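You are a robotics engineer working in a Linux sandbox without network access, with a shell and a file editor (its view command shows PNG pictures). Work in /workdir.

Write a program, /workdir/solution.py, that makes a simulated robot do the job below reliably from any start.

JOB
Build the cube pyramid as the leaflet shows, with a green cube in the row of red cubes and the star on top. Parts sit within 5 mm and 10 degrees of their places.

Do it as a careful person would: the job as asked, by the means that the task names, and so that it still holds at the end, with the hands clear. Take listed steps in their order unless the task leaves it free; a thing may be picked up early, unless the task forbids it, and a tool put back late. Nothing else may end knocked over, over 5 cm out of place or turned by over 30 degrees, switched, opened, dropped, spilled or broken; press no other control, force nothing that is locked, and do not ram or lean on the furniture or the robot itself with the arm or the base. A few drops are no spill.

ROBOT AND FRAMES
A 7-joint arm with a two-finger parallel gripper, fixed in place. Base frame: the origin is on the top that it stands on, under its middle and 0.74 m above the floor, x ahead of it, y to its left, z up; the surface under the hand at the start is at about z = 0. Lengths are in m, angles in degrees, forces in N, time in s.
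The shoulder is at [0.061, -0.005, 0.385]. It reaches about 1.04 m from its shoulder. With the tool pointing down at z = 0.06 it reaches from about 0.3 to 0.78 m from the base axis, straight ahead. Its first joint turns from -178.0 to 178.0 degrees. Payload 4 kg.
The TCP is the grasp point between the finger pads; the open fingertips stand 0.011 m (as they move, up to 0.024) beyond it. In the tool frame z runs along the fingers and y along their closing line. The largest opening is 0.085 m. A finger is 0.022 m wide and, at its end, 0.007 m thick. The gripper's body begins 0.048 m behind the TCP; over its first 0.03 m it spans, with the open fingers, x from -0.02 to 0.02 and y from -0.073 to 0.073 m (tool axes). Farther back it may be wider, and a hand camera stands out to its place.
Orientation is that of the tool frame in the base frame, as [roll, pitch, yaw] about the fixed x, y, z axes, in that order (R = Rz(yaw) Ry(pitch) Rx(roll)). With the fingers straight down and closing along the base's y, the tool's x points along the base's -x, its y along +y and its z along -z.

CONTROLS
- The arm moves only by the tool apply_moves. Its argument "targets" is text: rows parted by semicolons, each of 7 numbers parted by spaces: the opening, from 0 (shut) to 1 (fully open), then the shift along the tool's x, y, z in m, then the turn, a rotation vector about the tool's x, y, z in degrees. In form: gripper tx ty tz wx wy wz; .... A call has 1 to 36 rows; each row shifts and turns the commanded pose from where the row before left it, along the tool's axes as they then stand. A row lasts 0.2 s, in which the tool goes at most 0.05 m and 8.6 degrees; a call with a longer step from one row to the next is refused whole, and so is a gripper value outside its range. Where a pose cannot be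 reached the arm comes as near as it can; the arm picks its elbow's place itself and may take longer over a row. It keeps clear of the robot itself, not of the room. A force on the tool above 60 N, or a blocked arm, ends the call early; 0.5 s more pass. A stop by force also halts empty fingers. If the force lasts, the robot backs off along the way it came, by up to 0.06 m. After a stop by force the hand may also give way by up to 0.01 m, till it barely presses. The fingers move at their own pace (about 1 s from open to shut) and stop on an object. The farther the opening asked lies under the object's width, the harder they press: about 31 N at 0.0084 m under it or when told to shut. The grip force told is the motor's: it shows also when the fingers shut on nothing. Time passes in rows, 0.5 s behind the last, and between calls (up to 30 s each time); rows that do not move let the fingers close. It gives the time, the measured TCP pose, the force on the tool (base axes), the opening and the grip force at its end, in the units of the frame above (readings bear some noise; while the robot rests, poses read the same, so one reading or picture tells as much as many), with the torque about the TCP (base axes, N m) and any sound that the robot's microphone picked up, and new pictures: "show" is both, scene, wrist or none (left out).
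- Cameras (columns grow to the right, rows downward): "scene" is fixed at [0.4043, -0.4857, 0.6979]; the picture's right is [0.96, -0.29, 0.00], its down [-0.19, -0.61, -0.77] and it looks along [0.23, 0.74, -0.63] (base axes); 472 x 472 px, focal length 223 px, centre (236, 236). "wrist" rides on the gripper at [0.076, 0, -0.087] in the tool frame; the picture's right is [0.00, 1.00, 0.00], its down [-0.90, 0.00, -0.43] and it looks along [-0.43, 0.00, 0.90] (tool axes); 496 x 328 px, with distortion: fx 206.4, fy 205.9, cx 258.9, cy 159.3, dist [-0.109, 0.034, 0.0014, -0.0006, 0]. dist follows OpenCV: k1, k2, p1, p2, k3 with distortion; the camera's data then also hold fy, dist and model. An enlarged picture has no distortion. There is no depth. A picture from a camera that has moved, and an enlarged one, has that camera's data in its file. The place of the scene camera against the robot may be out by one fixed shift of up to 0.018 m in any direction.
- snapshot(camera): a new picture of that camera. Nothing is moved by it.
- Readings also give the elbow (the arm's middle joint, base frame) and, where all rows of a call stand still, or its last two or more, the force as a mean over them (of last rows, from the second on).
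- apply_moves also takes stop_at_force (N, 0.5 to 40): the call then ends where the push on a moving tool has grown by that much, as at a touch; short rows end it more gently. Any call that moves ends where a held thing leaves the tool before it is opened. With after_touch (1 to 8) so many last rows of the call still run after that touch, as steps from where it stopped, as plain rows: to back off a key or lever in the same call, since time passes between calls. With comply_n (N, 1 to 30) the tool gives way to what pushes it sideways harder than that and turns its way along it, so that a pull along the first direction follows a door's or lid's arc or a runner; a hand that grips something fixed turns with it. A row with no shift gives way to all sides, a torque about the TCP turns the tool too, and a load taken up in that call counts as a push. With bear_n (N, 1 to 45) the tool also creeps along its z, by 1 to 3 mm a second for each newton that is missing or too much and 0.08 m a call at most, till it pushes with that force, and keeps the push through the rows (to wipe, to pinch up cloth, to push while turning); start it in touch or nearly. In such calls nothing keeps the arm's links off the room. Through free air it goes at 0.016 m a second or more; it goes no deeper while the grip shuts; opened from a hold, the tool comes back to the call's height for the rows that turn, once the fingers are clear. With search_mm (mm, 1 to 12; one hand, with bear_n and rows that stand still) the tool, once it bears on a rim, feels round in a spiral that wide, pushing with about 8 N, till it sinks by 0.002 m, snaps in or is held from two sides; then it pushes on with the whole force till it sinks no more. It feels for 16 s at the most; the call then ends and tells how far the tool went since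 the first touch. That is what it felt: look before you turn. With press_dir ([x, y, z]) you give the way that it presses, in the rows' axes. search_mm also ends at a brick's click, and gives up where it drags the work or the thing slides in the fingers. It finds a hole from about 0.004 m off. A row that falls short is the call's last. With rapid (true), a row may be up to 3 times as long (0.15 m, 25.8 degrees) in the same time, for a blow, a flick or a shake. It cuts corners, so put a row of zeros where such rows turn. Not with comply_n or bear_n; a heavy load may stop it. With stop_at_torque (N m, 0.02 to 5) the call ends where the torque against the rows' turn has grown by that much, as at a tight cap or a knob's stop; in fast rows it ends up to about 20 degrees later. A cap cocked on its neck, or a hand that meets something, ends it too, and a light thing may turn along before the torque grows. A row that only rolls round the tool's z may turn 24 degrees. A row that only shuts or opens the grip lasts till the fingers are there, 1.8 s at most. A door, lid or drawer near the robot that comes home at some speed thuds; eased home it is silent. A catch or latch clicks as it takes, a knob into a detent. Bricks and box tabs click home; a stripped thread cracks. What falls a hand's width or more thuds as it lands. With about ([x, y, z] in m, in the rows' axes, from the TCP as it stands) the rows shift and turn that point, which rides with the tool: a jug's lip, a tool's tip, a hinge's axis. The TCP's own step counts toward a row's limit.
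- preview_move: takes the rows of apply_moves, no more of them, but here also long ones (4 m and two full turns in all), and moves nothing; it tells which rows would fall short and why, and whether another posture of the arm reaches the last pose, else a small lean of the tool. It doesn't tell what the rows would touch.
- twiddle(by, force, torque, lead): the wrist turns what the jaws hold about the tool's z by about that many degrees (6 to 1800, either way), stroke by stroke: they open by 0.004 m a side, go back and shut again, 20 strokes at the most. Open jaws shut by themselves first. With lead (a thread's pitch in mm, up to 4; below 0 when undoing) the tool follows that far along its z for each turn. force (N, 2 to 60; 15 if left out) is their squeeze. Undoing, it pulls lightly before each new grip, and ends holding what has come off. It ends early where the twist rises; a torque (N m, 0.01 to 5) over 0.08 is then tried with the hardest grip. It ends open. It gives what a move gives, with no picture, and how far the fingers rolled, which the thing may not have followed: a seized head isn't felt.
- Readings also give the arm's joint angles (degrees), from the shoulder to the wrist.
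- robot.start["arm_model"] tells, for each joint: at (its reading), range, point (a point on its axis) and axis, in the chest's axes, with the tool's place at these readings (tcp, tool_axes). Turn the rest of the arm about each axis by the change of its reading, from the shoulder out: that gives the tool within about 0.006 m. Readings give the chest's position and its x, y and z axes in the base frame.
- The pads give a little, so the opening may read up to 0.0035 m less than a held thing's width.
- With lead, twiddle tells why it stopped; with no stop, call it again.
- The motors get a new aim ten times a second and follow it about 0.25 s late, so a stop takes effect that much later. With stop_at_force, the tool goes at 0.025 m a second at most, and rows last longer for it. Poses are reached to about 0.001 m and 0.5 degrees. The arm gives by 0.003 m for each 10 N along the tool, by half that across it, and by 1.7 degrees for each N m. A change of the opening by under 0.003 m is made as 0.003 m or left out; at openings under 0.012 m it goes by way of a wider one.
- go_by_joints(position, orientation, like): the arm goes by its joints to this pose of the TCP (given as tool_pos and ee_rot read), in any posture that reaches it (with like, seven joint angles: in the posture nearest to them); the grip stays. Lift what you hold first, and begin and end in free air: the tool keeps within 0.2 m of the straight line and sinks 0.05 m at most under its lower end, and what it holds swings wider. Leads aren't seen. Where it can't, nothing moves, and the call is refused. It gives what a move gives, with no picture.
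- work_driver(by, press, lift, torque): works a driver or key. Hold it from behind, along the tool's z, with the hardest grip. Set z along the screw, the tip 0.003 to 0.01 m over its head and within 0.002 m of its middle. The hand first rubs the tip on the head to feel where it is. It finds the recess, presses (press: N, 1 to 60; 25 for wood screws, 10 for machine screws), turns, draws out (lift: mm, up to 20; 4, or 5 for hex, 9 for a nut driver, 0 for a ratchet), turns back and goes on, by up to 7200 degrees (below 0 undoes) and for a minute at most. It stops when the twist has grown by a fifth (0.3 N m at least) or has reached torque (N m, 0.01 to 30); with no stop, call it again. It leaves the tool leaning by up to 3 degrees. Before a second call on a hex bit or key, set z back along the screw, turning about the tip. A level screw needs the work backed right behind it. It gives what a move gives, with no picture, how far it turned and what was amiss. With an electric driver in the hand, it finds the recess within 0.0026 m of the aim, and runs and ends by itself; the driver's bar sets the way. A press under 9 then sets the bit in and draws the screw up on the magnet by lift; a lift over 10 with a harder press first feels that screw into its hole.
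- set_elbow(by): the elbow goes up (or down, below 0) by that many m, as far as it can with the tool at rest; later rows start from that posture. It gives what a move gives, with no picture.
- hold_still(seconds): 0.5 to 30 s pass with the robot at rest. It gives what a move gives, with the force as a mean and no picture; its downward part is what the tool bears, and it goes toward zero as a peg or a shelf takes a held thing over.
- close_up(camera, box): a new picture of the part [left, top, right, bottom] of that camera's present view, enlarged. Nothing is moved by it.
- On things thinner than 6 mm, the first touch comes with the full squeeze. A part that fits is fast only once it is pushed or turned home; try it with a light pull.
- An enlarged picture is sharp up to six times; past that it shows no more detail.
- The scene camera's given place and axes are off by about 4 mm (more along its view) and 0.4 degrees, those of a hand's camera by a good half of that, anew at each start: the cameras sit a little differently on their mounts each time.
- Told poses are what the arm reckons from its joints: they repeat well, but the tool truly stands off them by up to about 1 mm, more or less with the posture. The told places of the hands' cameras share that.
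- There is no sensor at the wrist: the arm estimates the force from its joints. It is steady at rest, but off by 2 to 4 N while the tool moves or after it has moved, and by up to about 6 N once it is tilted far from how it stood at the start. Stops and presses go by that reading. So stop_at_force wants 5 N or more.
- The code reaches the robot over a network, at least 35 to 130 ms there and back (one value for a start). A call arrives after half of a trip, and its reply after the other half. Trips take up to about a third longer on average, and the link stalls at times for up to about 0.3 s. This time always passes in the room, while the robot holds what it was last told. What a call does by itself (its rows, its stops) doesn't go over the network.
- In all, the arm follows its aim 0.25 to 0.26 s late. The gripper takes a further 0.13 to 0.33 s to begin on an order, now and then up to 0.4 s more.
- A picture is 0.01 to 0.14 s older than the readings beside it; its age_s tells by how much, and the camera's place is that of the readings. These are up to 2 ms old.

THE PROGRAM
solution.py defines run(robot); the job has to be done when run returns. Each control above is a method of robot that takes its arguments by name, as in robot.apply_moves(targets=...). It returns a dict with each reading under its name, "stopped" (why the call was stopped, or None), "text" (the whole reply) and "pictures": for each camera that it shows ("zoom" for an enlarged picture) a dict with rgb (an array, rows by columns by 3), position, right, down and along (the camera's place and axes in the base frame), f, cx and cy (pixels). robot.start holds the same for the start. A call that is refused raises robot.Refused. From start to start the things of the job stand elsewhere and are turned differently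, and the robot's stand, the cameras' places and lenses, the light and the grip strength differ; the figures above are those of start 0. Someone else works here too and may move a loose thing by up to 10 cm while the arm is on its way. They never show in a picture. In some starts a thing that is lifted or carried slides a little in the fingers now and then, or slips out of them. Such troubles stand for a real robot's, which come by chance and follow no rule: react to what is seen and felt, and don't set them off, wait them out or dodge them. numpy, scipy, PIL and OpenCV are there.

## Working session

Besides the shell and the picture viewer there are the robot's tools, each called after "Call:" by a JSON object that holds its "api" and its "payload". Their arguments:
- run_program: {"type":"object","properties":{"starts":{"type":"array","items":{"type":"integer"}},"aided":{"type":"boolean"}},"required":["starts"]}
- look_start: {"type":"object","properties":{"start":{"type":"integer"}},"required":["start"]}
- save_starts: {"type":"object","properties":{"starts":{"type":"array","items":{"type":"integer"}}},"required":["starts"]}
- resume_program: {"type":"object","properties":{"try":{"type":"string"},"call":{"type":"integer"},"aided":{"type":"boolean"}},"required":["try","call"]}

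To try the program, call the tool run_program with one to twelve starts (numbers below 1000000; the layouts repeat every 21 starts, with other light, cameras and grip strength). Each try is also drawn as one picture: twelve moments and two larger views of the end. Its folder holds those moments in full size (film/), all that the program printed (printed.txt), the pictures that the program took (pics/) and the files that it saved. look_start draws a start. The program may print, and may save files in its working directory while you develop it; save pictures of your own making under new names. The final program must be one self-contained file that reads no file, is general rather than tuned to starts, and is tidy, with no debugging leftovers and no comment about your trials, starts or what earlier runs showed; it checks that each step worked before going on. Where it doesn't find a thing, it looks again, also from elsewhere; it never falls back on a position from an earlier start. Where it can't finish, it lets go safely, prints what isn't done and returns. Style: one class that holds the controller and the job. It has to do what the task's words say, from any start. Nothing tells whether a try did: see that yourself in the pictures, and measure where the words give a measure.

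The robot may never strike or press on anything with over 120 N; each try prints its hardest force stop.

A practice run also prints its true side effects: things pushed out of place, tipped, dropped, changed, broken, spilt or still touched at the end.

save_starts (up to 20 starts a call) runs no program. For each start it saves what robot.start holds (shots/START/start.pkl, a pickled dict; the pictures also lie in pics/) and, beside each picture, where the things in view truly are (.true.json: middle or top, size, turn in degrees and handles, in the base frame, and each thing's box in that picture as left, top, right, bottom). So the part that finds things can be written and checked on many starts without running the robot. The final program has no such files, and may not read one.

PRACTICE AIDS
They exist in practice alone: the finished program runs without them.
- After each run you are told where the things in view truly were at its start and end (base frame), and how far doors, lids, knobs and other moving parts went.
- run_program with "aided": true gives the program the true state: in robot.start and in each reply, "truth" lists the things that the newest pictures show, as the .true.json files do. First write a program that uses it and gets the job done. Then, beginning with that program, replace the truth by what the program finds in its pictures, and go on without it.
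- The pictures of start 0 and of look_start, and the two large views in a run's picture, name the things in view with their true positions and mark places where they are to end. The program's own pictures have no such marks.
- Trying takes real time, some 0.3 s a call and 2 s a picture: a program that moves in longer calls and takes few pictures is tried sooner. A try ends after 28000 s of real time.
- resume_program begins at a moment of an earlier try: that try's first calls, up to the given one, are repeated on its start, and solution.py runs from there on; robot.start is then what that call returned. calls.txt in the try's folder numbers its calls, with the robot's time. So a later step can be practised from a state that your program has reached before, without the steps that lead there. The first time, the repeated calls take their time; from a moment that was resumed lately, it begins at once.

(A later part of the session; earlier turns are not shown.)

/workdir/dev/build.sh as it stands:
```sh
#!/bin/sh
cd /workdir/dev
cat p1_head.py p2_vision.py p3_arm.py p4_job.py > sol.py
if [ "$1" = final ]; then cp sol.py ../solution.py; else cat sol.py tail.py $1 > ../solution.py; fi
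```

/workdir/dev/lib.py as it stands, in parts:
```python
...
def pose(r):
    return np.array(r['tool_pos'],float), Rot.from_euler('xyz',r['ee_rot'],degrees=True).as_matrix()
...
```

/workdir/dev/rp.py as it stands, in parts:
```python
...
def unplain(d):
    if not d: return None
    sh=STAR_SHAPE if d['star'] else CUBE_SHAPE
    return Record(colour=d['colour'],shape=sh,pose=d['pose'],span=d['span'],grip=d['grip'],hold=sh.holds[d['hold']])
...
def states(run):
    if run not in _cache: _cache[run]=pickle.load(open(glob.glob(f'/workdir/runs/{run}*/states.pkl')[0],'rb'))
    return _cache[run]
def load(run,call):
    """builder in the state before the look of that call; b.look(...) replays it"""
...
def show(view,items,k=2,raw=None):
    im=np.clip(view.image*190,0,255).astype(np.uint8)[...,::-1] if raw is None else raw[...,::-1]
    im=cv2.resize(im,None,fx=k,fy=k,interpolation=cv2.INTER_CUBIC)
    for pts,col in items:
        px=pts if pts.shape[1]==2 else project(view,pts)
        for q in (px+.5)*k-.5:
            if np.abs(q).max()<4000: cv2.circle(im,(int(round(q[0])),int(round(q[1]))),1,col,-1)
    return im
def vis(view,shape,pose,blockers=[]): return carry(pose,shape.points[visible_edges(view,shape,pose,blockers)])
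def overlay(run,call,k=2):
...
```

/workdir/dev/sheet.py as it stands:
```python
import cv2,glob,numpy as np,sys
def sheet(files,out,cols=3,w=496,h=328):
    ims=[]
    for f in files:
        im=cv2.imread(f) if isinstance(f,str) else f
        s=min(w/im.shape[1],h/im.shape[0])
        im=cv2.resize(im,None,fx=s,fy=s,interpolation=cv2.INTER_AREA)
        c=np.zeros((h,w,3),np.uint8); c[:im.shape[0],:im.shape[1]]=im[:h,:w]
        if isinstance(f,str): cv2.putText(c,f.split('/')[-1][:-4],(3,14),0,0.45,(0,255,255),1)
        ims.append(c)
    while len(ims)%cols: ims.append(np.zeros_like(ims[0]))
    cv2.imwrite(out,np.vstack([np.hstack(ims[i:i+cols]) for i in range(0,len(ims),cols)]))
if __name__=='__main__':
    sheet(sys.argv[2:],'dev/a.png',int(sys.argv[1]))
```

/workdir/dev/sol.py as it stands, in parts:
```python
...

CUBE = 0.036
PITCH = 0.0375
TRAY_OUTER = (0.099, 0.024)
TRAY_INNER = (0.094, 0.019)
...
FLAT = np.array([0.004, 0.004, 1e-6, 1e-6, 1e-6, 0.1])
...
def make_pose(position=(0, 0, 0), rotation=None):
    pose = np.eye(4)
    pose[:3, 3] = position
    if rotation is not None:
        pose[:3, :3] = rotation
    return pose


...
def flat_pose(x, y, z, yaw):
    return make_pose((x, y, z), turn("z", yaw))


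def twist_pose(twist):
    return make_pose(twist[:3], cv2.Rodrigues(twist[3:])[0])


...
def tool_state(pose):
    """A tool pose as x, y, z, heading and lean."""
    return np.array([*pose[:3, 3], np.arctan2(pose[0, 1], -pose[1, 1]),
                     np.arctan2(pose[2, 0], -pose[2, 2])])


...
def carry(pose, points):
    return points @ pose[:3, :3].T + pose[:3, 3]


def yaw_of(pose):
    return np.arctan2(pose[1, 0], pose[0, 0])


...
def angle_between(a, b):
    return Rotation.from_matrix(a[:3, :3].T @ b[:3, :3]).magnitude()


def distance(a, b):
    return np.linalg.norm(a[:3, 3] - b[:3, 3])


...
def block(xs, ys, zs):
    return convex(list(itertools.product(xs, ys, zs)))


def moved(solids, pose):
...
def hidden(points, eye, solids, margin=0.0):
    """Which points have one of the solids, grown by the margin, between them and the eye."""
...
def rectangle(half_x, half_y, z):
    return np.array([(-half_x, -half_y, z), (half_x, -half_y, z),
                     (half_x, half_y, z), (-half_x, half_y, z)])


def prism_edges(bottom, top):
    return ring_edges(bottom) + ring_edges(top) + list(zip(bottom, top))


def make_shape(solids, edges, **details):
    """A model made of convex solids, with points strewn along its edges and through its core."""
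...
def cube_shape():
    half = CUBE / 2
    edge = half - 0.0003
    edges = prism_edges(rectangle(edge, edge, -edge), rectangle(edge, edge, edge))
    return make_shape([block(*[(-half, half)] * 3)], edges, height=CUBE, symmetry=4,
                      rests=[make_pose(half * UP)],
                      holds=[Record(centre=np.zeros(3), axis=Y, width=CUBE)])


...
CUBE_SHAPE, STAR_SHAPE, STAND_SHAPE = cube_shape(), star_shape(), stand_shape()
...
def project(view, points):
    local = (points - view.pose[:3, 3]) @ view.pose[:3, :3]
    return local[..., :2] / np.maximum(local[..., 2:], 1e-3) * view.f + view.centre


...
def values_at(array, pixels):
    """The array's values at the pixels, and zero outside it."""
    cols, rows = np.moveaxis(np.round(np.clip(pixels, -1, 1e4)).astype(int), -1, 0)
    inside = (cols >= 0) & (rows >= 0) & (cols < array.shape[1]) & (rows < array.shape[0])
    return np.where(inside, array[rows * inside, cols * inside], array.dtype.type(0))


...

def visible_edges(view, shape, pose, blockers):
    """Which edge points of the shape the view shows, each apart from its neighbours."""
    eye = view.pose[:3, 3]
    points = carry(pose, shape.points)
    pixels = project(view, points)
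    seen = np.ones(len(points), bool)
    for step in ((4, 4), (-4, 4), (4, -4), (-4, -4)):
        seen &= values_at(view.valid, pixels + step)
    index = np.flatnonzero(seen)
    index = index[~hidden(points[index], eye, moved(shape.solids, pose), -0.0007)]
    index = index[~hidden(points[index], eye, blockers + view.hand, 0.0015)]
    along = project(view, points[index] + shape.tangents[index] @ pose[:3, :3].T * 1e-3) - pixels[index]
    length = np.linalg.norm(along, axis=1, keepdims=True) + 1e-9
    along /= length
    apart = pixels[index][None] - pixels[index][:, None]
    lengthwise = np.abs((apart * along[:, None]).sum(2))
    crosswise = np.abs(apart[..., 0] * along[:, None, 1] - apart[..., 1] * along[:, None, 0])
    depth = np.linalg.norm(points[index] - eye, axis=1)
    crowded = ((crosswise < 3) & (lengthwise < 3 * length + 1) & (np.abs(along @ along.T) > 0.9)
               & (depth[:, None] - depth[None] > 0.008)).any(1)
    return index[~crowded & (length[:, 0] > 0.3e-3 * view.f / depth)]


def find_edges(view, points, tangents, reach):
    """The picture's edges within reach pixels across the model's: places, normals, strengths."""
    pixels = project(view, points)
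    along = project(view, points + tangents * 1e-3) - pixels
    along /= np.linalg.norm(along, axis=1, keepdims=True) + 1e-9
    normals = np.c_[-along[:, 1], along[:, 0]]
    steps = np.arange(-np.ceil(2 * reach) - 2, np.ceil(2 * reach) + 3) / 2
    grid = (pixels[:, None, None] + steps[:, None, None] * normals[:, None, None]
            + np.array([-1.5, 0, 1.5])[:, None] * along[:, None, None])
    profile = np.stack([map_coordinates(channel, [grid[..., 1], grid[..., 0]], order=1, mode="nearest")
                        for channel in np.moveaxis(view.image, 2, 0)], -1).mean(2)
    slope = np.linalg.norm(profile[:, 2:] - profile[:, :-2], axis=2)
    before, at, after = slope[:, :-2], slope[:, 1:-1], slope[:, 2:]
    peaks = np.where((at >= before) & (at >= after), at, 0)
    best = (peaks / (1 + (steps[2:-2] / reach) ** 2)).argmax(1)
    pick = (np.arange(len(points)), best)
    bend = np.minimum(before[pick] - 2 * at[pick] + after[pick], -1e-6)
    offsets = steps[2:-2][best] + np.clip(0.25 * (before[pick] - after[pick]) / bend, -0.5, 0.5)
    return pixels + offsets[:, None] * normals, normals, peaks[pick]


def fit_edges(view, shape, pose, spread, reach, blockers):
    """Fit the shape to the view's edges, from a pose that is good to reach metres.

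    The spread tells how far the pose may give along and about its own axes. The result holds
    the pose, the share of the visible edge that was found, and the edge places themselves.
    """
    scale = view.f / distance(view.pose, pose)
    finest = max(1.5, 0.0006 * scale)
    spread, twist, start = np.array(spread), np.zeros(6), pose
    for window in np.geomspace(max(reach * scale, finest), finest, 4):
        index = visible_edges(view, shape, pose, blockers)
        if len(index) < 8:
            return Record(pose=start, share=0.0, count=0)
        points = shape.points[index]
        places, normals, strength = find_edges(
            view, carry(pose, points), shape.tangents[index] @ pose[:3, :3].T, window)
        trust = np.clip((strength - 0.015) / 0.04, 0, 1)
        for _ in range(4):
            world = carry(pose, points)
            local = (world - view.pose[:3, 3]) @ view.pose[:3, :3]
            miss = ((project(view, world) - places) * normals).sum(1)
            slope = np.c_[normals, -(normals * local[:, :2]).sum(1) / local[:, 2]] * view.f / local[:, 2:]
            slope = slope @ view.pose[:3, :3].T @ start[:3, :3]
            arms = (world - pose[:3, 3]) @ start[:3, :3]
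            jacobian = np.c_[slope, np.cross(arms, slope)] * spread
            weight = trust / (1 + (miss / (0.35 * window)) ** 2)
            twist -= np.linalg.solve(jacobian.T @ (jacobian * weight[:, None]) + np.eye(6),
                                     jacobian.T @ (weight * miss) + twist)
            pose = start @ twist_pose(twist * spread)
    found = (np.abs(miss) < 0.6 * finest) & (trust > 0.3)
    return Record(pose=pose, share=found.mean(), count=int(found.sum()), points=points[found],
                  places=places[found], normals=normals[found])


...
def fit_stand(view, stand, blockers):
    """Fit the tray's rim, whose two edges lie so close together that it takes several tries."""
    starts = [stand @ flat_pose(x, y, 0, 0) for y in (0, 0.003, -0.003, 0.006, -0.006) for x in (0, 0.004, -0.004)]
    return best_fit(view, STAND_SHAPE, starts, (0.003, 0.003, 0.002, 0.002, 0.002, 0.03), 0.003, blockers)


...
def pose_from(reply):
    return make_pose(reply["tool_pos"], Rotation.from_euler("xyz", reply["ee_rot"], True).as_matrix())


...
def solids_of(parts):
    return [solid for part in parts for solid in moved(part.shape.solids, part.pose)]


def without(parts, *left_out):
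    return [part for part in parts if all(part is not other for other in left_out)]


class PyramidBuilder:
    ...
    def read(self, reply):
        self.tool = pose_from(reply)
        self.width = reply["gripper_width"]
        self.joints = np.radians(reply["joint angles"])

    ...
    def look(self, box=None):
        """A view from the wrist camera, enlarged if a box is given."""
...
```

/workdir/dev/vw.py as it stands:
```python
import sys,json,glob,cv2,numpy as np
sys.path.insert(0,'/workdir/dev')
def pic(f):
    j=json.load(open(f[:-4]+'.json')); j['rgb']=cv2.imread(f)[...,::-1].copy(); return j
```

View /workdir/dev/a.png

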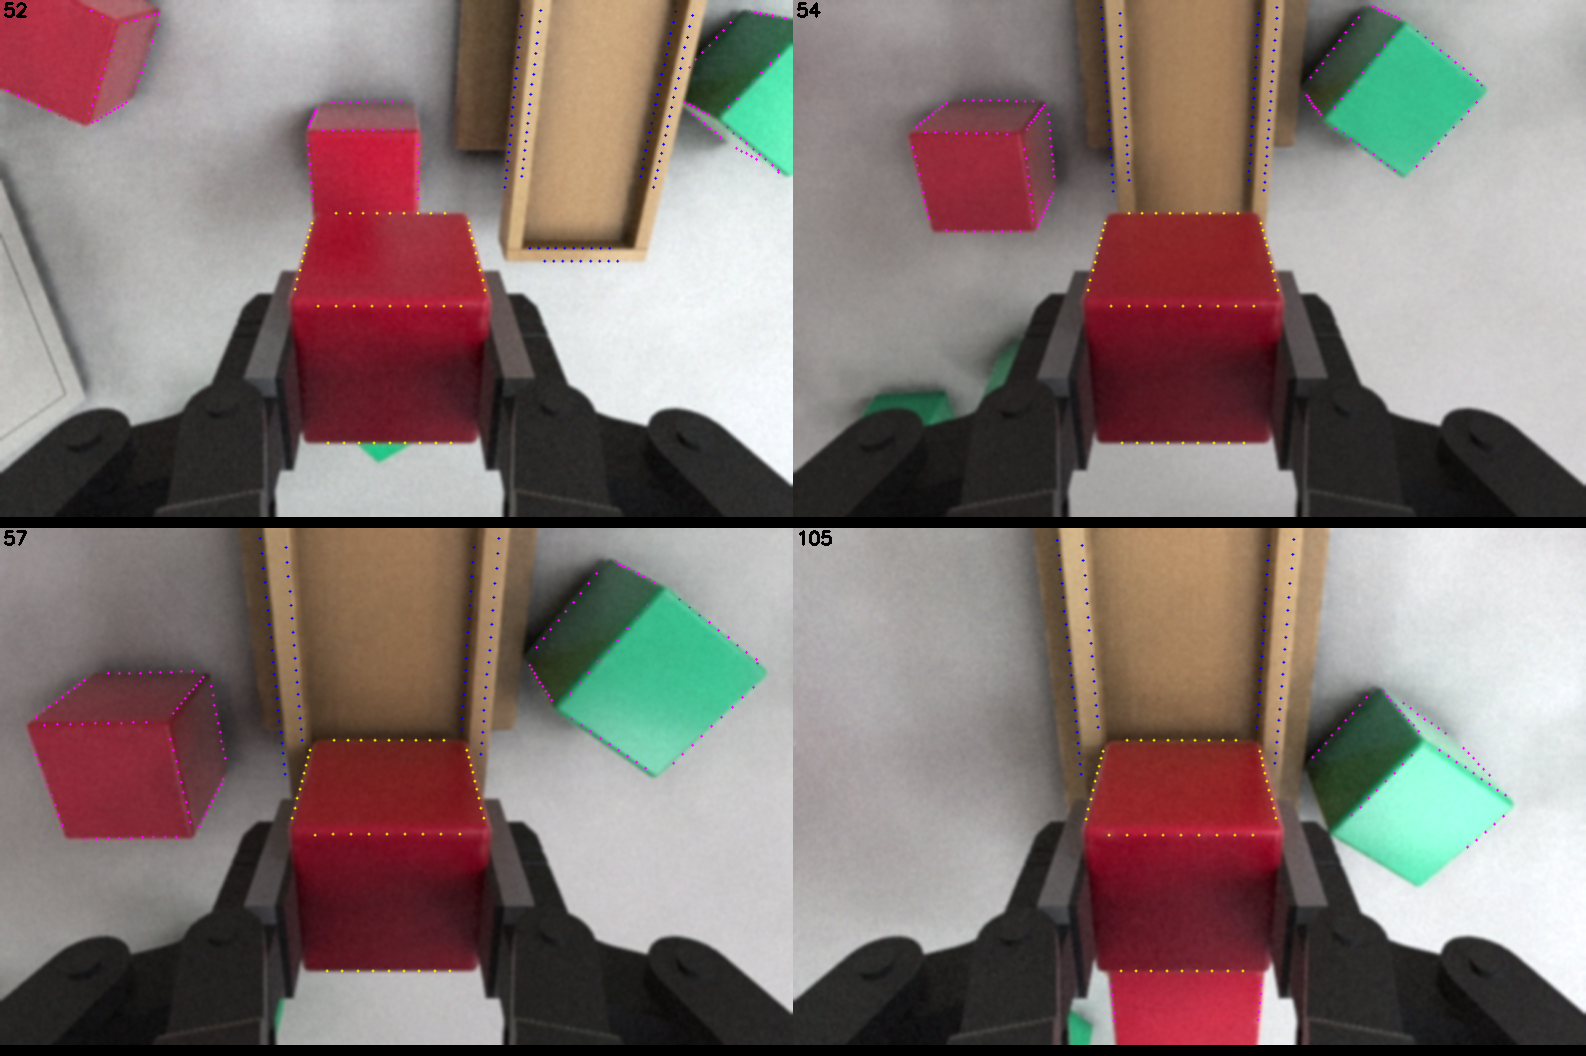

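```bash
cd /workdir/dev; cat > t9.py <<'E'
from rp import *
ims=[]
for c in (17,21,25,52):
    b=load('010',52); S=b.stand; M=b.mount
    b=load('010',c); b.mount=M; b.held=None; v=b.look()
    f=fit_stand(v,S,[])
    print(c,f.share,f.count,(f.pose[:3,3]*1e3).round(1),np.degrees(yaw_of(f.pose)).round(2), b.tool[:3,3], (v.told@np.linalg.inv(b.tool))[:3,3]*0, (np.linalg.inv(b.tool)@v.told)[:3,3].round(5), b.picture.get('age_s'))
    ims.append(show(v,[(vis(v,STAND_SHAPE,S),(255,0,0)),(f.places,(0,0,255))],1.65,raw=b.picture['rgb']))
sheet(ims,'a.png',2,818,545)
E
python3 t9.py
```

```text
17 1.0 238 [459.6 100.5  -0.9] -0.26 [0.4623 0.1584 0.1605] [0. 0. 0.] [ 0.07578  0.00103 -0.08677] 0.038
21 1.0 231 [4.592e+02 1.007e+02 2.000e-01] -0.31 [0.4543 0.0993 0.1735] [0. 0. 0.] [ 0.07462 -0.00019 -0.08704] 0.046
25 1.0 238 [4.603e+02 1.007e+02 4.000e-01] -0.31 [0.4889 0.0502 0.1608] [ 0.  0. -0.] [ 0.07633 -0.00072 -0.08695] 0.019
52 1.0 93 [460.7  98.1   1.8] -0.51 [0.3843 0.1626 0.1196] [0. 0. 0.] [ 0.07475  0.00029 -0.08713] 0.034
```

View /workdir/dev/a.png

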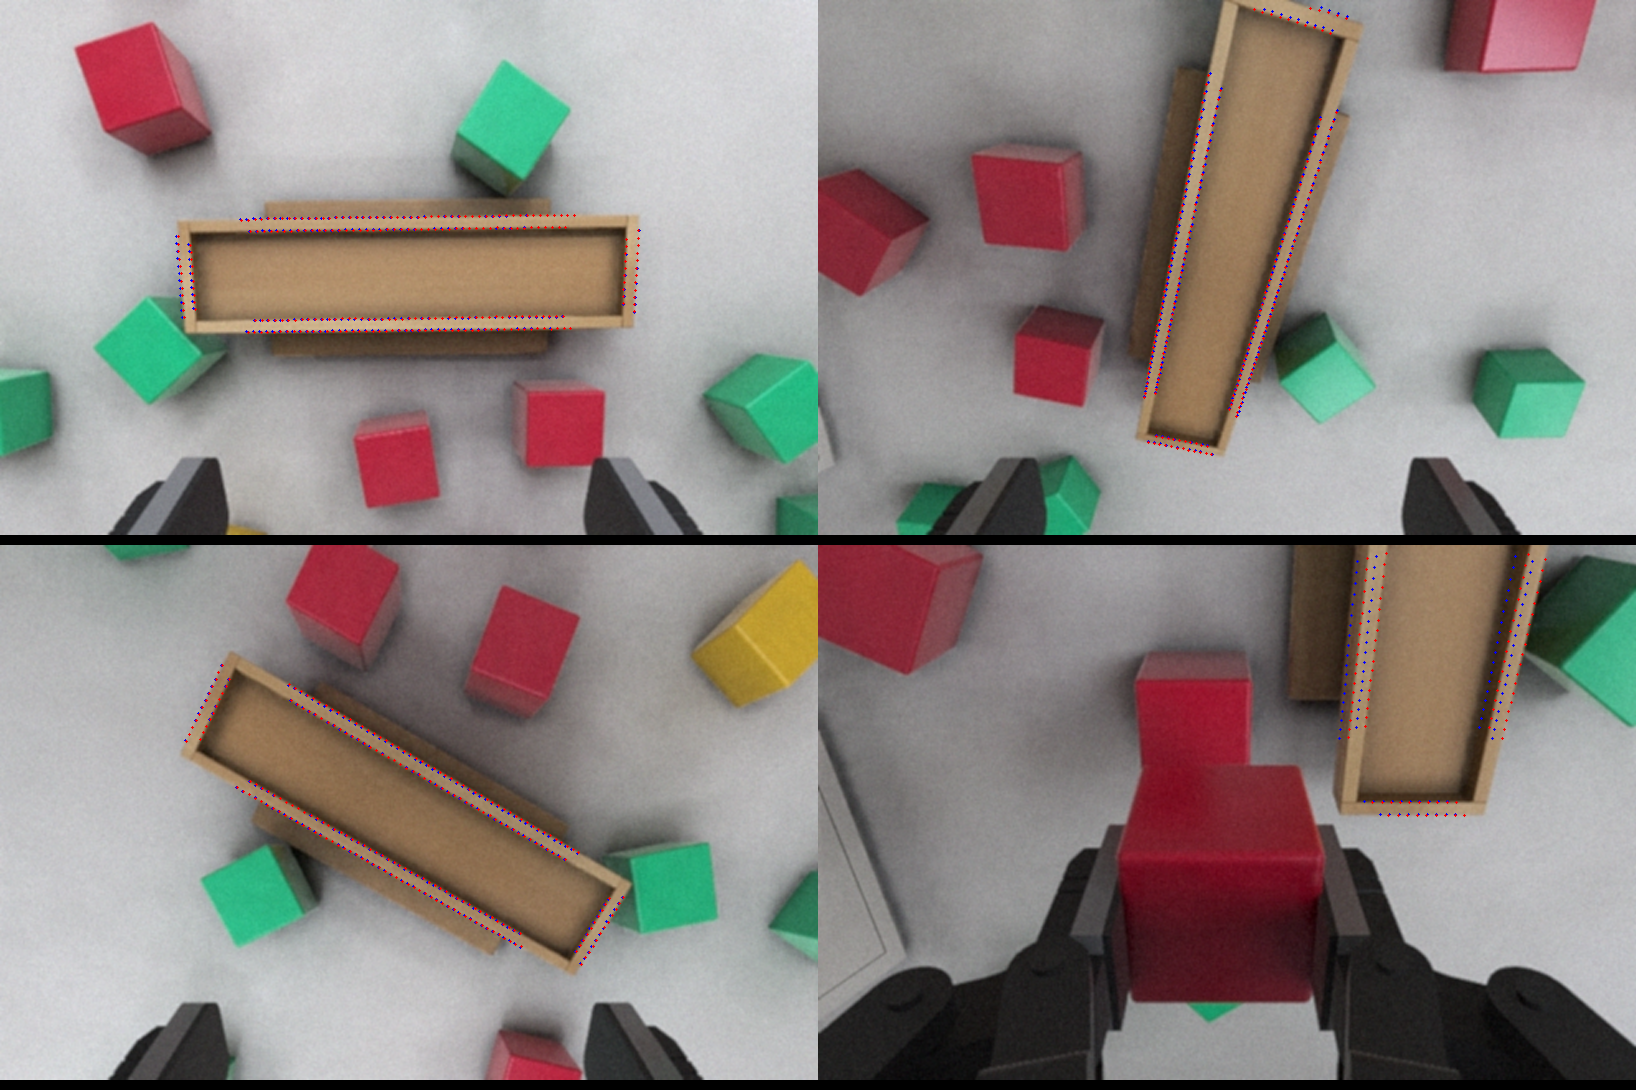

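```bash
cd /workdir/dev; cat > t9.py <<'E'
from rp import *
np.set_printoptions(suppress=True,linewidth=200)
CAM=None
for st in states('010')[:60]:
    b=load('010',st['call']); P=b.picture
    axes=np.array([P['right'],P['down'],P['along']]).T
    told=make_pose(P['position'],Rotation.from_matrix(axes).as_matrix())
    rel=np.linalg.inv(b.tool)@told
    if CAM is None: CAM=rel; print(rel.round(4), list(P))
    d=rel[:3,3]-[0.076,0,-0.087]
    print(st['call'],b.file[-9:-4],np.degrees(tool_state(b.tool)[3:]).round(),(d*1e3).round(1),'world',(b.tool[:3,:3]@d*1e3).round(1),Rotation.from_matrix(rel[:3,:3]@CAM[:3,:3].T).as_rotvec(True).round(2),P['age_s'])
E
python3 t9.py
```

```text
[[-0.0023 -0.9035 -0.4286  0.0766]
 [ 1.     -0.0019 -0.0014  0.    ]
 [ 0.0004 -0.4286  0.9035 -0.0873]
 [ 0.      0.      0.      1.    ]] ['position', 'right', 'down', 'along', 'f', 'cx', 'cy', 'fy', 'dist', 'model', 'age_s', 'rgb']
2 wrist [180.  -0.] [ 0.6  0.  -0.3] world [-0.6  0.   0.3] [0. 0. 0.] 0.019
7 wrist [119.   9.] [ 0.3 -1.1  0. ] world [-1.1 -0.3  0. ] [-0.01 -0.13 -0.06] 0.04
10 wrist [14.  8.] [-1.  -0.5  0.3] world [-1.1  0.2 -0.5] [-0.12 -0.21 -0.13] 0.017
13 wrist [-91.   8.] [0.1 0.9 0.1] world [-0.9 -0.1 -0.1] [-0.06 -0.08 -0.16] 0.046
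17 _zoom [-91.  17.] [-0.2  1.   0.2] world [-1.   0.2 -0.3] [-0.11 -0.1  -0.07] 0.038
21 _zoom [14. -6.] [-1.4 -0.2 -0. ] world [-1.4 -0.1  0.2] [-0.12 -0.13 -0.01] 0.046
25 _zoom [119.  17.] [ 0.3 -0.7  0. ] world [-0.8 -0.1  0.1] [ 0.06 -0.16 -0.04] 0.019
29 wrist [-26. -30.] [-1.2  0.2  0.2] world [-1.1  0.3  0.5] [-0.01 -0.1  -0.03] 0.015
36 wrist [ 94. -30.] [-0.3 -0.9 -0.3] world [-0.9 -0.2  0.4] [ 0.05 -0.13 -0.11] 0.039
37 _zoom [ 94. -30.] [-0.4 -0.9 -0.3] world [-0.9 -0.3  0.4] [ 0.09 -0.12 -0.05] 0.03
42 wrist [ 94. -30.] [-0.  -0.9  0.2] world [-0.9 -0.2 -0.2] [ 0.05 -0.23 -0.15] 0.033
45 wrist [8. 0.] [-1.  -0.2  0. ] world [-1.   0.1 -0. ] [-0.09 -0.24 -0.08] 0.041
52 _zoom [-0. -0.] [-1.3  0.3 -0.1] world [-1.3 -0.3  0.1] [-0.1  -0.16 -0.08] 0.034
54 _zoom [-0. -2.] [-0.9 -0.2 -0.2] world [-0.9  0.3  0.2] [-0.14 -0.14 -0.05] 0.043
57 _zoom [-0. -2.] [-1.3 -0.1 -0.1] world [-1.3  0.1  0.2] [-0.08 -0.12 -0.11] 0.019
71 wrist [-1. -3.] [-1.6 -0.2  0.4] world [-1.6  0.2 -0.3] [-0.13 -0.25 -0.14] 0.016
74 wrist [92. -0.] [-0.5 -0.8  0.1] world [-0.8 -0.5 -0.1] [ 0.07 -0.18 -0.02] 0.022
81 wrist [-6.  0.] [-1.3 -0.1  0. ] world [-1.3  0.2 -0. ] [-0.14 -0.19 -0.09] 0.048
82 _zoom [-6.  0.] [-1.2 -0.1 -0.2] world [-1.2  0.2  0.2] [-0.13 -0.19 -0.1 ] 0.033
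87 wrist [-6. -2.] [-0.8  0.3  0.7] world [-0.9 -0.2 -0.7] [-0.07 -0.26 -0.08] 0.022
90 wrist [-1.  0.] [-1.1  0.6 -0.1] world [-1.1 -0.5  0.1] [-0.02 -0.17 -0.08] 0.015
93 wrist [15.  0.] [-1.  -0.1  0.1] world [-1.  -0.1 -0.1] [-0.09 -0.18 -0.09] 0.021
100 _zoom [-1. -0.] [-1.2  0.1  0.3] world [-1.2 -0.1 -0.3] [-0.1  -0.19 -0.12] 0.036
102 _zoom [-0. -2.] [-1.2  0.5  0.1] world [-1.2 -0.5 -0. ] [-0.02 -0.16 -0.09] 0.032
105 _zoom [-0. -2.] [-1.2  0.2  0. ] world [-1.2 -0.2  0. ] [-0.02 -0.18 -0.05] 0.031
113 wrist [-0. -3.] [-0.8 -0.1  0.7] world [-0.9  0.1 -0.7] [-0.14 -0.24 -0.1 ] 0.027
116 wrist [-7. -0.] [-1.4 -0.2  0.2] world [-1.3  0.3 -0.2] [-0.15 -0.17 -0.12] 0.031
123 _zoom [-0. -0.] [-0.9  0.1 -0.1] world [-1.  -0.1  0.1] [-0.07 -0.19 -0.06] 0.02
125 _zoom [-1. -2.] [-1.2  0.1 -0. ] world [-1.2 -0.1  0.1] [-0.06 -0.13 -0.06] 0.036
128 _zoom [-1. -2.] [-1.1  0.1 -0.1] world [-1.1 -0.   0.1] [-0.05 -0.2  -0.08] 0.028
140 wrist [-1. -4.] [-0.8  0.2 -0.1] world [-0.8 -0.2  0.2] [-0.11 -0.11 -0.09] 0.037
143 wrist [61. -0.] [-0.8 -0.7 -0. ] world [-1.  -0.3  0. ] [-0.02 -0.2  -0.04] 0.028
150 _zoom [-1.  0.] [-1.2  0.3  0.1] world [-1.2 -0.3 -0.1] [-0.06 -0.16  0.04] 0.041
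152 _zoom [-1.  1.] [-0.9 -0.2  0.4] world [-0.9  0.2 -0.4] [-0.2  -0.22 -0.09] 0.033
155 _zoom [-0. -2.] [-1.3  0.2 -0.2] world [-1.3 -0.2  0.3] [-0.06 -0.13 -0.07] 0.029
166 wrist [-0.  2.] [-1.  -0.   0.1] world [-1.   0.  -0.1] [-0.13 -0.12 -0.1 ] 0.043
169 wrist [55. 10.] [-0.7 -0.8  0.2] world [-1.1 -0.1 -0.3] [-0.02 -0.17 -0.07] 0.047
176 _zoom [-0. 15.] [-1.  -0.4 -0.4] world [-1.1  0.4  0.1] [-0.02 -0.17 -0.19] 0.02
179 wrist [-3. 16.] [-1.3  0.1 -0.1] world [-1.3 -0.  -0.2] [-0.15 -0.2  -0.05] 0.027
180 _zoom [-3. 16.] [-1.3  0.  -0.1] world [-1.3  0.1 -0.2] [-0.14 -0.21 -0.06] 0.022
185 wrist [-3. 16.] [-0.9  0.2 -0.1] world [-0.9 -0.2 -0.2] [-0.1  -0.12 -0.1 ] 0.027
188 wrist [40. -0.] [-1.5 -0.  -0.2] world [-1.2 -1.   0.2] [ 0.03 -0.13 -0.02] 0.019
195 wrist [-7.  0.] [-1.2 -0.1 -0.2] world [-1.2  0.2  0.2] [-0.16 -0.12 -0.11] 0.026
196 _zoom [-7.  0.] [-1.2 -0.2 -0.1] world [-1.2  0.3  0.1] [-0.16 -0.13 -0.13] 0.034
201 wrist [-7. -3.] [-1.2  0.2  0.4] world [-1.2 -0.  -0.3] [-0.1  -0.19 -0.05] 0.034
204 wrist [-1.  0.] [-0.7  0.2  0.2] world [-0.7 -0.2 -0.2] [-0.11 -0.21 -0.08] 0.047
207 wrist [-4. -0.] [-1. -0. -0.] world [-1.   0.1  0. ] [-0.14 -0.17 -0.05] 0.019
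214 _zoom [-0.  0.] [-0.8  0.2  0. ] world [-0.8 -0.2 -0. ] [-0.05 -0.21 -0.11] 0.028
216 _zoom [-1.  1.] [-1.   0.6  0. ] world [-1.  -0.6 -0. ] [-0.08 -0.18 -0.06] 0.047
219 _zoom [-0.  1.] [-1.  -0.1  0.1] world [-1.   0.1 -0.1] [-0.1  -0.16 -0.04] 0.043
225 _zoom [-0.  0.] [-1.1  0.1 -0.1] world [-1.1 -0.1  0.1] [-0.02 -0.16 -0.07] 0.042
229 _zoom [-0.  1.] [-1.1  0.  -0.4] world [-1.1 -0.   0.3] [-0.13 -0.13 -0.09] 0.021
239 _zoom [-0.  0.] [-1.5  0.1 -0.1] world [-1.5 -0.1  0.1] [-0.1  -0.12 -0.05] 0.047
242 _zoom [-0.  1.] [-1.2  0.2  0.2] world [-1.2 -0.2 -0.2] [-0.08 -0.2  -0.05] 0.024
251 wrist [-3.  1.] [-0.9 -0.1 -0.2] world [-0.9  0.1  0.2] [-0.1  -0.19 -0.06] 0.017
252 _zoom [-3.  1.] [-0.8 -0.1 -0.2] world [-0.8  0.1  0.2] [-0.08 -0.15 -0.06] 0.039
257 wrist [-3. -2.] [-1.2  0.2  0.4] world [-1.2 -0.1 -0.3] [-0.1  -0.2  -0.01] 0.029
260 wrist [-3.  0.] [-1.2  0.3 -0.1] world [-1.3 -0.3  0.1] [-0.1  -0.23 -0.04] 0.044
267 _zoom [-0.  0.] [-1.5  0.2 -0.3] world [-1.5 -0.2  0.3] [-0.06 -0.15 -0.09] 0.042
269 _zoom [-0.  1.] [-1.2  0.1 -0.2] world [-1.2 -0.1  0.2] [ 0.13 -0.13 -0.05] 0.028
```

```bash
cd /workdir/dev; cat > t9.py <<'E'
from rp import *
np.set_printoptions(suppress=True,linewidth=200)
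S=load('010',52).stand; M=load('010',52).mount
for st in states('010')[1:60]:
    b=load('010',st['call']); b.mount=M; b.held=None; v=b.look()
    if st['held']: v.hand+=moved(CUBE_SHAPE.solids,b.tool@st['held']['grip'])
    starts = [S @ flat_pose(0, y, 0, 0) for y in (0, -0.0015,0.0015,-0.003,0.003)]
    f=max((fit_edges(v,STAND_SHAPE,s,(0.002,0.003,0.003,1e-6,1e-6,0.02),0.002,solids_of(b.parts)) for s in starts),key=lambda f:f.share)
    if f.count>40 and f.share>.8 and distance(v.pose,S)<.55:
        u=f.points[:,0].mean()
        print(st['call'],b.file[-9:-4],(b.tool[:3,3]*1e3).round(),np.degrees(tool_state(b.tool)[3:]).round(),'share %.2f'%f.share,f.count,'u %.0f'%(u*1e3),(carry(f.pose,np.array([u,0,0]))*1e3-[u*1e3,0,0]).round(1),np.degrees(yaw_of(f.pose)).round(2))
E
python3 t9.py; grep -n "move" ../runs/010_start0/log.txt | head -0
```

```text
7 wrist [459. 100. 420.] [119.   9.] share 0.91 216 u 2 [460.1 100.5   2.4] -0.34
10 wrist [459. 101. 420.] [14.  8.] share 0.92 220 u 5 [460.1 100.4   0.7] -0.35
13 wrist [459. 100. 420.] [-91.   8.] share 0.92 218 u 2 [460.4 100.2   0.7] -0.48
17 _zoom [462. 158. 160.] [-91.  17.] share 1.00 238 u 0 [459.6 100.5  -1. ] -0.26
21 _zoom [454.  99. 174.] [14. -6.] share 1.00 231 u -3 [459.2 100.7   0.1] -0.32
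25 _zoom [489.  50. 161.] [119.  17.] share 1.00 238 u 0 [460.3 100.7   0.4] -0.31
45 wrist [467. 191. 111.] [8. 0.] share 1.00 137 u 39 [458.6  98.6   1.5] -0.39
52 _zoom [384. 163. 120.] [-0. -0.] share 1.00 93 u -55 [460.7  98.6   1.9] -0.5
54 _zoom [387. 103. 118.] [-0. -2.] share 0.99 75 u -43 [459.9  99.3   1.8] -0.36
57 _zoom [388.  99.  76.] [-0. -2.] share 0.97 64 u -33 [459.9  99.3   2.7] -0.33
71 wrist [386.  95. 144.] [-1. -3.] share 1.00 138 u -14 [459.9  99.3   2.2] -0.33
74 wrist [389. 173. 110.] [92. -0.] share 0.88 52 u -40 [461.   98.1   1.2] -0.27
81 wrist [508. -48. 110.] [-6.  0.] share 0.82 101 u 43 [459.4 100.9   1.3] -0.02
87 wrist [511. -49. 110.] [-6. -2.] share 0.86 98 u 49 [459.6 100.8   1.2] -0.08
90 wrist [385. 100. 147.] [-1.  0.] share 1.00 145 u -9 [459.9  99.2   2.2] -0.39
93 wrist [577.  18. 111.] [15.  0.] share 0.92 46 u 70 [461.7 101.7  -0.9] -0.23
100 _zoom [421.  43. 120.] [-1. -0.] share 0.83 88 u -18 [459.9  99.8   1.5] -0.27
102 _zoom [425. 103. 118.] [-0. -2.] share 1.00 83 u -8 [459.9  99.4   2. ] -0.39
105 _zoom [426. 100.  76.] [-0. -2.] share 0.99 67 u 4 [459.9  99.3   2.7] -0.32
113 wrist [425.  98. 146.] [-0. -3.] share 0.99 143 u 16 [459.9  99.4   2. ] -0.33
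116 wrist [507. -50. 110.] [-7. -0.] share 0.82 89 u 52 [459.5 100.7   1.3] -0.14
140 wrist [536. 100. 137.] [-1. -4.] share 0.85 117 u 8 [462.3 100.    1.2] -0.31
150 _zoom [498. 162. 118.] [-1.  0.] share 0.95 69 u 34 [460.3  98.9   1. ] -0.23
169 wrist [409.  27. 112.] [55. 10.] share 0.81 79 u 2 [459.9  99.2   2.2] 0.11
176 _zoom [457.  41. 120.] [-0. 15.] share 1.00 54 u 17 [459.9  99.8   0.8] -0.21
214 _zoom [460.  42. 119.] [-0.  0.] share 0.98 57 u 8 [459.9 100.6   0.9] -0.13
267 _zoom [459.  41. 119.] [-0.  0.] share 0.98 57 u 7 [459.9 100.3   1. ] -0.14
```

```bash
cd /workdir/dev; cat > t10.py <<'E'
from rp import *
np.set_printoptions(suppress=True,linewidth=200)
for s in range(0,24):
    d=pickle.load(open(f'shots/{s}/start.pkl','rb')); P=d['pictures']['wrist']; tool=pose_from(d)
    told=make_pose(P['position'],Rotation.from_matrix(np.array([P['right'],P['down'],P['along']]).T).as_matrix())
    rel=np.linalg.inv(tool)@told
    am=d['arm_model']
    print(s,(rel[:3,3]*1e3).round(1),Rotation.from_matrix(rel[:3,:3]@np.array([[0,-1,0],[1,0,0],[0,0,1.]]).T).as_rotvec(True).round(2),round(P['f'],1),d['ee_rot'])
E
python3 t10.py; cat ../runs/010_start0/pics/020_zoom.json; echo; cat ../runs/010_start0/pics/015_wrist.json
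```

```text
0 [ 76.7   0.2 -87.3] [  0.05 -25.39   0.06] 206.4 [179.8, 0.2, 179.7]
1 [ 76.    0.7 -87.2] [ -0.05 -25.53   0.01] 206.4 [179.9, 0.0, 179.9]
2 [ 76.4   0.6 -87. ] [  0.04 -25.51   0.01] 206.4 [180.0, 0.0, 179.9]
3 [ 76.2  -0.4 -86.9] [ -0.02 -25.48  -0.04] 206.4 [-180.0, 0.0, 180.0]
4 [ 74.8   0.6 -87.1] [  0.04 -25.39   0.04] 206.4 [180.0, 0.0, 180.0]
5 [ 76.5   0.4 -86.8] [  0.02 -25.47   0.02] 206.4 [180.0, 0.0, -179.8]
6 [ 75.1  -0.4 -87.1] [ -0.08 -25.55   0.03] 206.4 [-180.0, 0.0, 180.0]
7 [ 76.3  -0.5 -87. ] [  0.06 -25.52   0.01] 206.4 [180.0, 0.0, 180.0]
8 [ 75.  -0. -87.] [  0.07 -25.48  -0.03] 206.4 [-180.0, 0.0, -180.0]
9 [ 74.8  -0.4 -87.2] [  0.05 -25.51   0.06] 206.4 [-180.0, 0.0, -179.9]
10 [ 76.7  -0.4 -87.3] [ -0.06 -25.47   0.03] 206.4 [-179.9, 0.0, 179.9]
11 [ 75.4   0.7 -87.1] [  0.01 -25.53   0.08] 206.4 [180.0, 0.0, -180.0]
12 [ 76.6  -0.2 -87.2] [  0.05 -25.49  -0.01] 206.4 [-180.0, 0.0, 180.0]
13 [ 75.    0.7 -87. ] [  0.07 -25.45  -0.02] 206.4 [179.9, 0.1, -180.0]
14 [ 75.8  -0.8 -86.9] [ -0.01 -25.4    0.06] 206.4 [-180.0, -0.1, -179.9]
15 [ 74.6   0.3 -87.2] [ -0.01 -25.4    0.03] 206.4 [179.9, 0.1, 179.9]
16 [ 76.5  -0.3 -87. ] [ -0.   -25.57   0.03] 206.4 [-180.0, 0.0, 180.0]
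17 [ 76.5  -0.2 -86.8] [  0.02 -25.55  -0.11] 206.4 [180.0, 0.0, -180.0]
18 [ 75.   -0.7 -87.1] [  0.02 -25.45  -0.04] 206.4 [-180.0, 0.0, 180.0]
19 [ 75.6  -0.6 -87.1] [  0.01 -25.44   0.11] 206.4 [180.0, 0.0, 180.0]
20 [ 75.3  -0.9 -87.3] [ -0.07 -25.4    0.06] 206.4 [180.0, 0.1, 180.0]
21 [ 75.1  -0.4 -86.9] [  0.08 -25.56  -0.08] 206.4 [-180.0, 0.0, -179.9]
22 [ 75.9   0.8 -87. ] [  0.07 -25.43   0.02] 206.4 [180.0, 0.0, -179.9]
23 [ 75.5  -0.8 -87.1] [ -0.01 -25.48  -0.  ] 206.4 [-180.0, 0.0, 180.0]
{"position": [0.4603, 0.1117, 0.2658], "right": [-0.9998, 0.0184, -0.0006], "down": [0.0182, 0.9894, 0.1441], "along": [0.0032, 0.144, -0.9896], "f": 308.1, "cx": 247.2, "cy": 228.0, "age_s": 0.038}
{"position": [0.4573, 0.0376, 0.5171], "right": [-0.9998, 0.021, 0.0041], "down": [0.0214, 0.9558, 0.2934], "along": [0.0023, 0.2934, -0.956], "f": 206.4, "cx": 258.9, "cy": 159.3, "fy": 205.9, "dist": [-0.109, 0.034, 0.0014, -0.0006, 0], "model": "radial", "age_s": 0.046}
```

```bash
cd /workdir/dev; python3 - <<'E'
s=open('p1_head.py').read()
s=s.replace('''    half = CUBE / 2
    edge = half - 0.0003
    edges = prism_edges(rectangle(edge, edge, -edge), rectangle(edge, edge, edge))
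    return make_shape([block(*[(-half, half)] * 3)], edges, height=CUBE, symmetry=4,
''','''    half = CUBE / 2
    edges = prism_edges(rectangle(half, half, -half), rectangle(half, half, half))
    return make_shape([block(*[(-half, half)] * 3)], edges, height=CUBE, symmetry=4,
''')
s=s.replace('''CUBE = 0.036
''','''CUBE = 0.036
CUBE_ROUND = 0.0015
''')
open('p1_head.py','w').write(s)
s=open('p2_vision.py').read()
a=s.index('def visible_edges'); b=s.index('def find_edges')
s=s[:a]+'''def edge_points(shape, eye):
    """The shape's edge points as seen from an eye in its frame, and how much each tells.

    A cube's edges are rounded: its outline lies where the line of sight grazes the round, and
    where an edge between two faces shows depends on the light.
    """
    if shape is not CUBE_SHAPE:
        return shape.points, np.ones(len(shape.points))
    outward = np.sign(shape.points) * (np.abs(shape.tangents) < 0.5) / np.sqrt(2)
    grazing = np.cross(shape.tangents, shape.points - eye)
    grazing /= np.linalg.norm(grazing, axis=1, keepdims=True)
    agree = (grazing * outward).sum(1, keepdims=True)
    on_outline = agree ** 2 > 0.45
    normals = np.where(on_outline, grazing * np.sign(agree), outward)
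    return shape.points + CUBE_ROUND * (normals - np.sqrt(2) * outward), np.where(on_outline[:, 0], 1, 0.1)


def visible_edges(view, shape, pose, blockers):
    """The edge points that the view shows apart from their neighbours, with tangents and weights."""
    eye = view.pose[:3, 3]
    own, weights = edge_points(shape, carry(np.linalg.inv(pose), eye))
    points = carry(pose, own)
    pixels = project(view, points)
    seen = np.ones(len(points), bool)
    for step in ((4, 4), (-4, 4), (4, -4), (-4, -4)):
        seen &= values_at(view.valid, pixels + step)
    index = np.flatnonzero(seen)
    index = index[~hidden(points[index], eye, moved(shape.solids, pose), -0.0007)]
    index = index[~hidden(points[index], eye, blockers + view.hand, 0.0015)]
    along = project(view, points[index] + shape.tangents[index] @ pose[:3, :3].T * 1e-3) - pixels[index]
    length = np.linalg.norm(along, axis=1, keepdims=True) + 1e-9
    along /= length
    apart = pixels[index][None] - pixels[index][:, None]
    lengthwise = np.abs((apart * along[:, None]).sum(2))
    crosswise = np.abs(apart[..., 0] * along[:, None, 1] - apart[..., 1] * along[:, None, 0])
    depth = np.linalg.norm(points[index] - eye, axis=1)
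    crowded = ((crosswise < 3) & (lengthwise < 3 * length + 1) & (np.abs(along @ along.T) > 0.9)
               & (depth[:, None] - depth[None] > 0.008)).any(1)
    index = index[~crowded & (length[:, 0] > 0.3e-3 * view.f / depth)]
    return own[index], shape.tangents[index], weights[index]


'''+s[b:]
s=s.replace('''        index = visible_edges(view, shape, pose, blockers)
        if len(index) < 8:
            return Record(pose=start, share=0.0, count=0)
        points = shape.points[index]
        places, normals, strength = find_edges(
            view, carry(pose, points), shape.tangents[index] @ pose[:3, :3].T, window)
''','''        points, tangents, weights = visible_edges(view, shape, pose, blockers)
        if len(points) < 8:
            return Record(pose=start, share=0.0, count=0)
        places, normals, strength = find_edges(view, carry(pose, points), tangents @ pose[:3, :3].T, window)
''')
s=s.replace('weight = trust / (1 +','weight = weights * trust / (1 +')
s=s.replace('''    return Record(pose=pose, share=found.mean(), count=int(found.sum()), points=points[found],
                  places=places[found], normals=normals[found])''','''    return Record(pose=pose, share=np.average(found, weights=weights), count=int(found.sum()),
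                  points=points[found], places=places[found], normals=normals[found], weights=weights[found])''')
open('p2_vision.py','w').write(s)
s=open('rp.py').read()
s=s.replace("carry(pose,shape.points[visible_edges(view,shape,pose,blockers)])","carry(pose,visible_edges(view,shape,pose,blockers)[0])")
open('rp.py','w').write(s)
E
./build.sh; cat > ba2.py <<'E'
from rp import *
import sol
from scipy.sparse import lil_matrix
np.set_printoptions(suppress=True,linewidth=200)
run=sys.argv[1]; last=int(sys.argv[2])
S0=[s for s in states(run) if s['stand'] is not None][-1]; S=S0['stand']; M=S0['mount']
obs=[]; cubes=[]; views=[]
for st in states(run)[1:last]:
    b=load(run,st['call']); b.mount=M; b.held=None; v=b.look()
    if st['held']: v.hand+=moved(b.parts[0].shape.solids if 0 else CUBE_SHAPE.solids,b.tool@st['held']['grip'])
    if v.pose[2,3]>.4: continue
    k=len(views); views.append(v)
    parts=b.parts or [unplain(p) for p in next(s for s in states(run) if s['parts'])['parts']]
    starts = [S @ flat_pose(0, y, 0, 0) for y in (0, -0.0015,0.0015,-0.003,0.003)]
    f=max((fit_edges(v,STAND_SHAPE,s,(0.002,0.003,0.003,1e-6,1e-6,0.02),0.002,solids_of(parts)) for s in starts),key=lambda f:f.share)
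    if f.count>40 and f.share>.9 and distance(v.pose,S)<.3: obs.append((k,-1,f))
    for p in parts:
        if p.shape is CUBE_SHAPE and p.pose[2,3]<.02 and distance(p.pose,v.pose)<.28:
            f=fit_edges(v,CUBE_SHAPE,p.pose,FLAT+[0,0,.002,0,0,0],0.004,moved(STAND_SHAPE.solids,S)+solids_of(without(parts,p)))
            if f.share>.9 and f.count>45:
                j=next((j for j,c in enumerate(cubes) if distance(c,f.pose)<.006 and angle_between(c,f.pose)<.1),None)
                if j is None: j=len(cubes); cubes.append(f.pose)
                obs.append((k,j,f))
print(len(views),len(cubes),len(obs))
nv,nc=len(views),len(cubes)
def res(x,free):
    mount=twist_pose(x[:6]*1e-3); L,W,l,w,z,dc,zc=x[6:13]*1e-3; st=S@flat_pose(x[13]*1e-3,x[14]*1e-3,0,x[15]*1e-3)
    V=x[16:16+6*nv].reshape(-1,6); C=x[16+6*nv:].reshape(-1,3); out=[x[:3]/3,x[3:6]/4,(V/[.3,.3,.3,1,1,1]).ravel(),x[12:13]/free]
    for k,j,f in obs:
        v=views[k]; v.pose=v.told@mount@twist_pose(V[k]*1e-3)
        if j<0:
            P=f.points.copy(); ax,ay=np.abs(P[:,:2]).T
            P[:,0]+=np.sign(P[:,0])*(np.isclose(ax,TRAY_OUTER[0])*L+np.isclose(ax,TRAY_INNER[0])*l)
            P[:,1]+=np.sign(P[:,1])*(np.isclose(ay,TRAY_OUTER[1])*W+np.isclose(ay,TRAY_INNER[1])*w); P[:,2]+=z; P=carry(st,P)
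        else: P=carry(flat_pose(*cubes[j][:2,3],.018+zc,yaw_of(cubes[j]))@flat_pose(C[j,0]*1e-3,C[j,1]*1e-3,0,C[j,2]*1e-2),f.points*(1+dc/.018))
        out.append(((project(v,P)-f.places)*f.normals).sum(1)*np.sqrt(f.weights)/.8)
    return np.concatenate(out)
for free in (.01,5):
    s=least_squares(res,np.zeros(16+6*nv+3*nc),args=(free,),loss='soft_l1',diff_step=1e-3,max_nfev=12); x=s.x
    print('mount',x[:6].round(2),'dL dW dl dw dz dcube zc',x[6:13].round(2),'stand',x[13:16].round(2),'rms',np.sqrt((s.fun**2).mean()).round(2))
    print(x[16:16+6*nv].reshape(-1,6).std(0).round(2))
E
time python3 ba2.py 010 28
```

```text
24 15 54
mount [-0.38 -0.51  2.13 -3.73  2.18 -7.1 ] dL dW dl dw dz dcube zc [-1.18 -0.09 -1.14 -0.12  0.27 -0.18  0.  ] stand [-0.03 -0.56  6.24] rms 0.44
[0.25 0.16 0.27 0.4  0.44 0.55]
mount [-0.41 -0.31  1.79 -3.78  2.32 -7.41] dL dW dl dw dz dcube zc [-1.19 -0.1  -1.14 -0.13  0.68 -0.18  0.42] stand [-0.05 -0.55  6.57] rms 0.44
[0.25 0.15 0.27 0.48 0.45 0.55]
real	0m44.503s
user	0m49.086s
sys	0m0.556s
```

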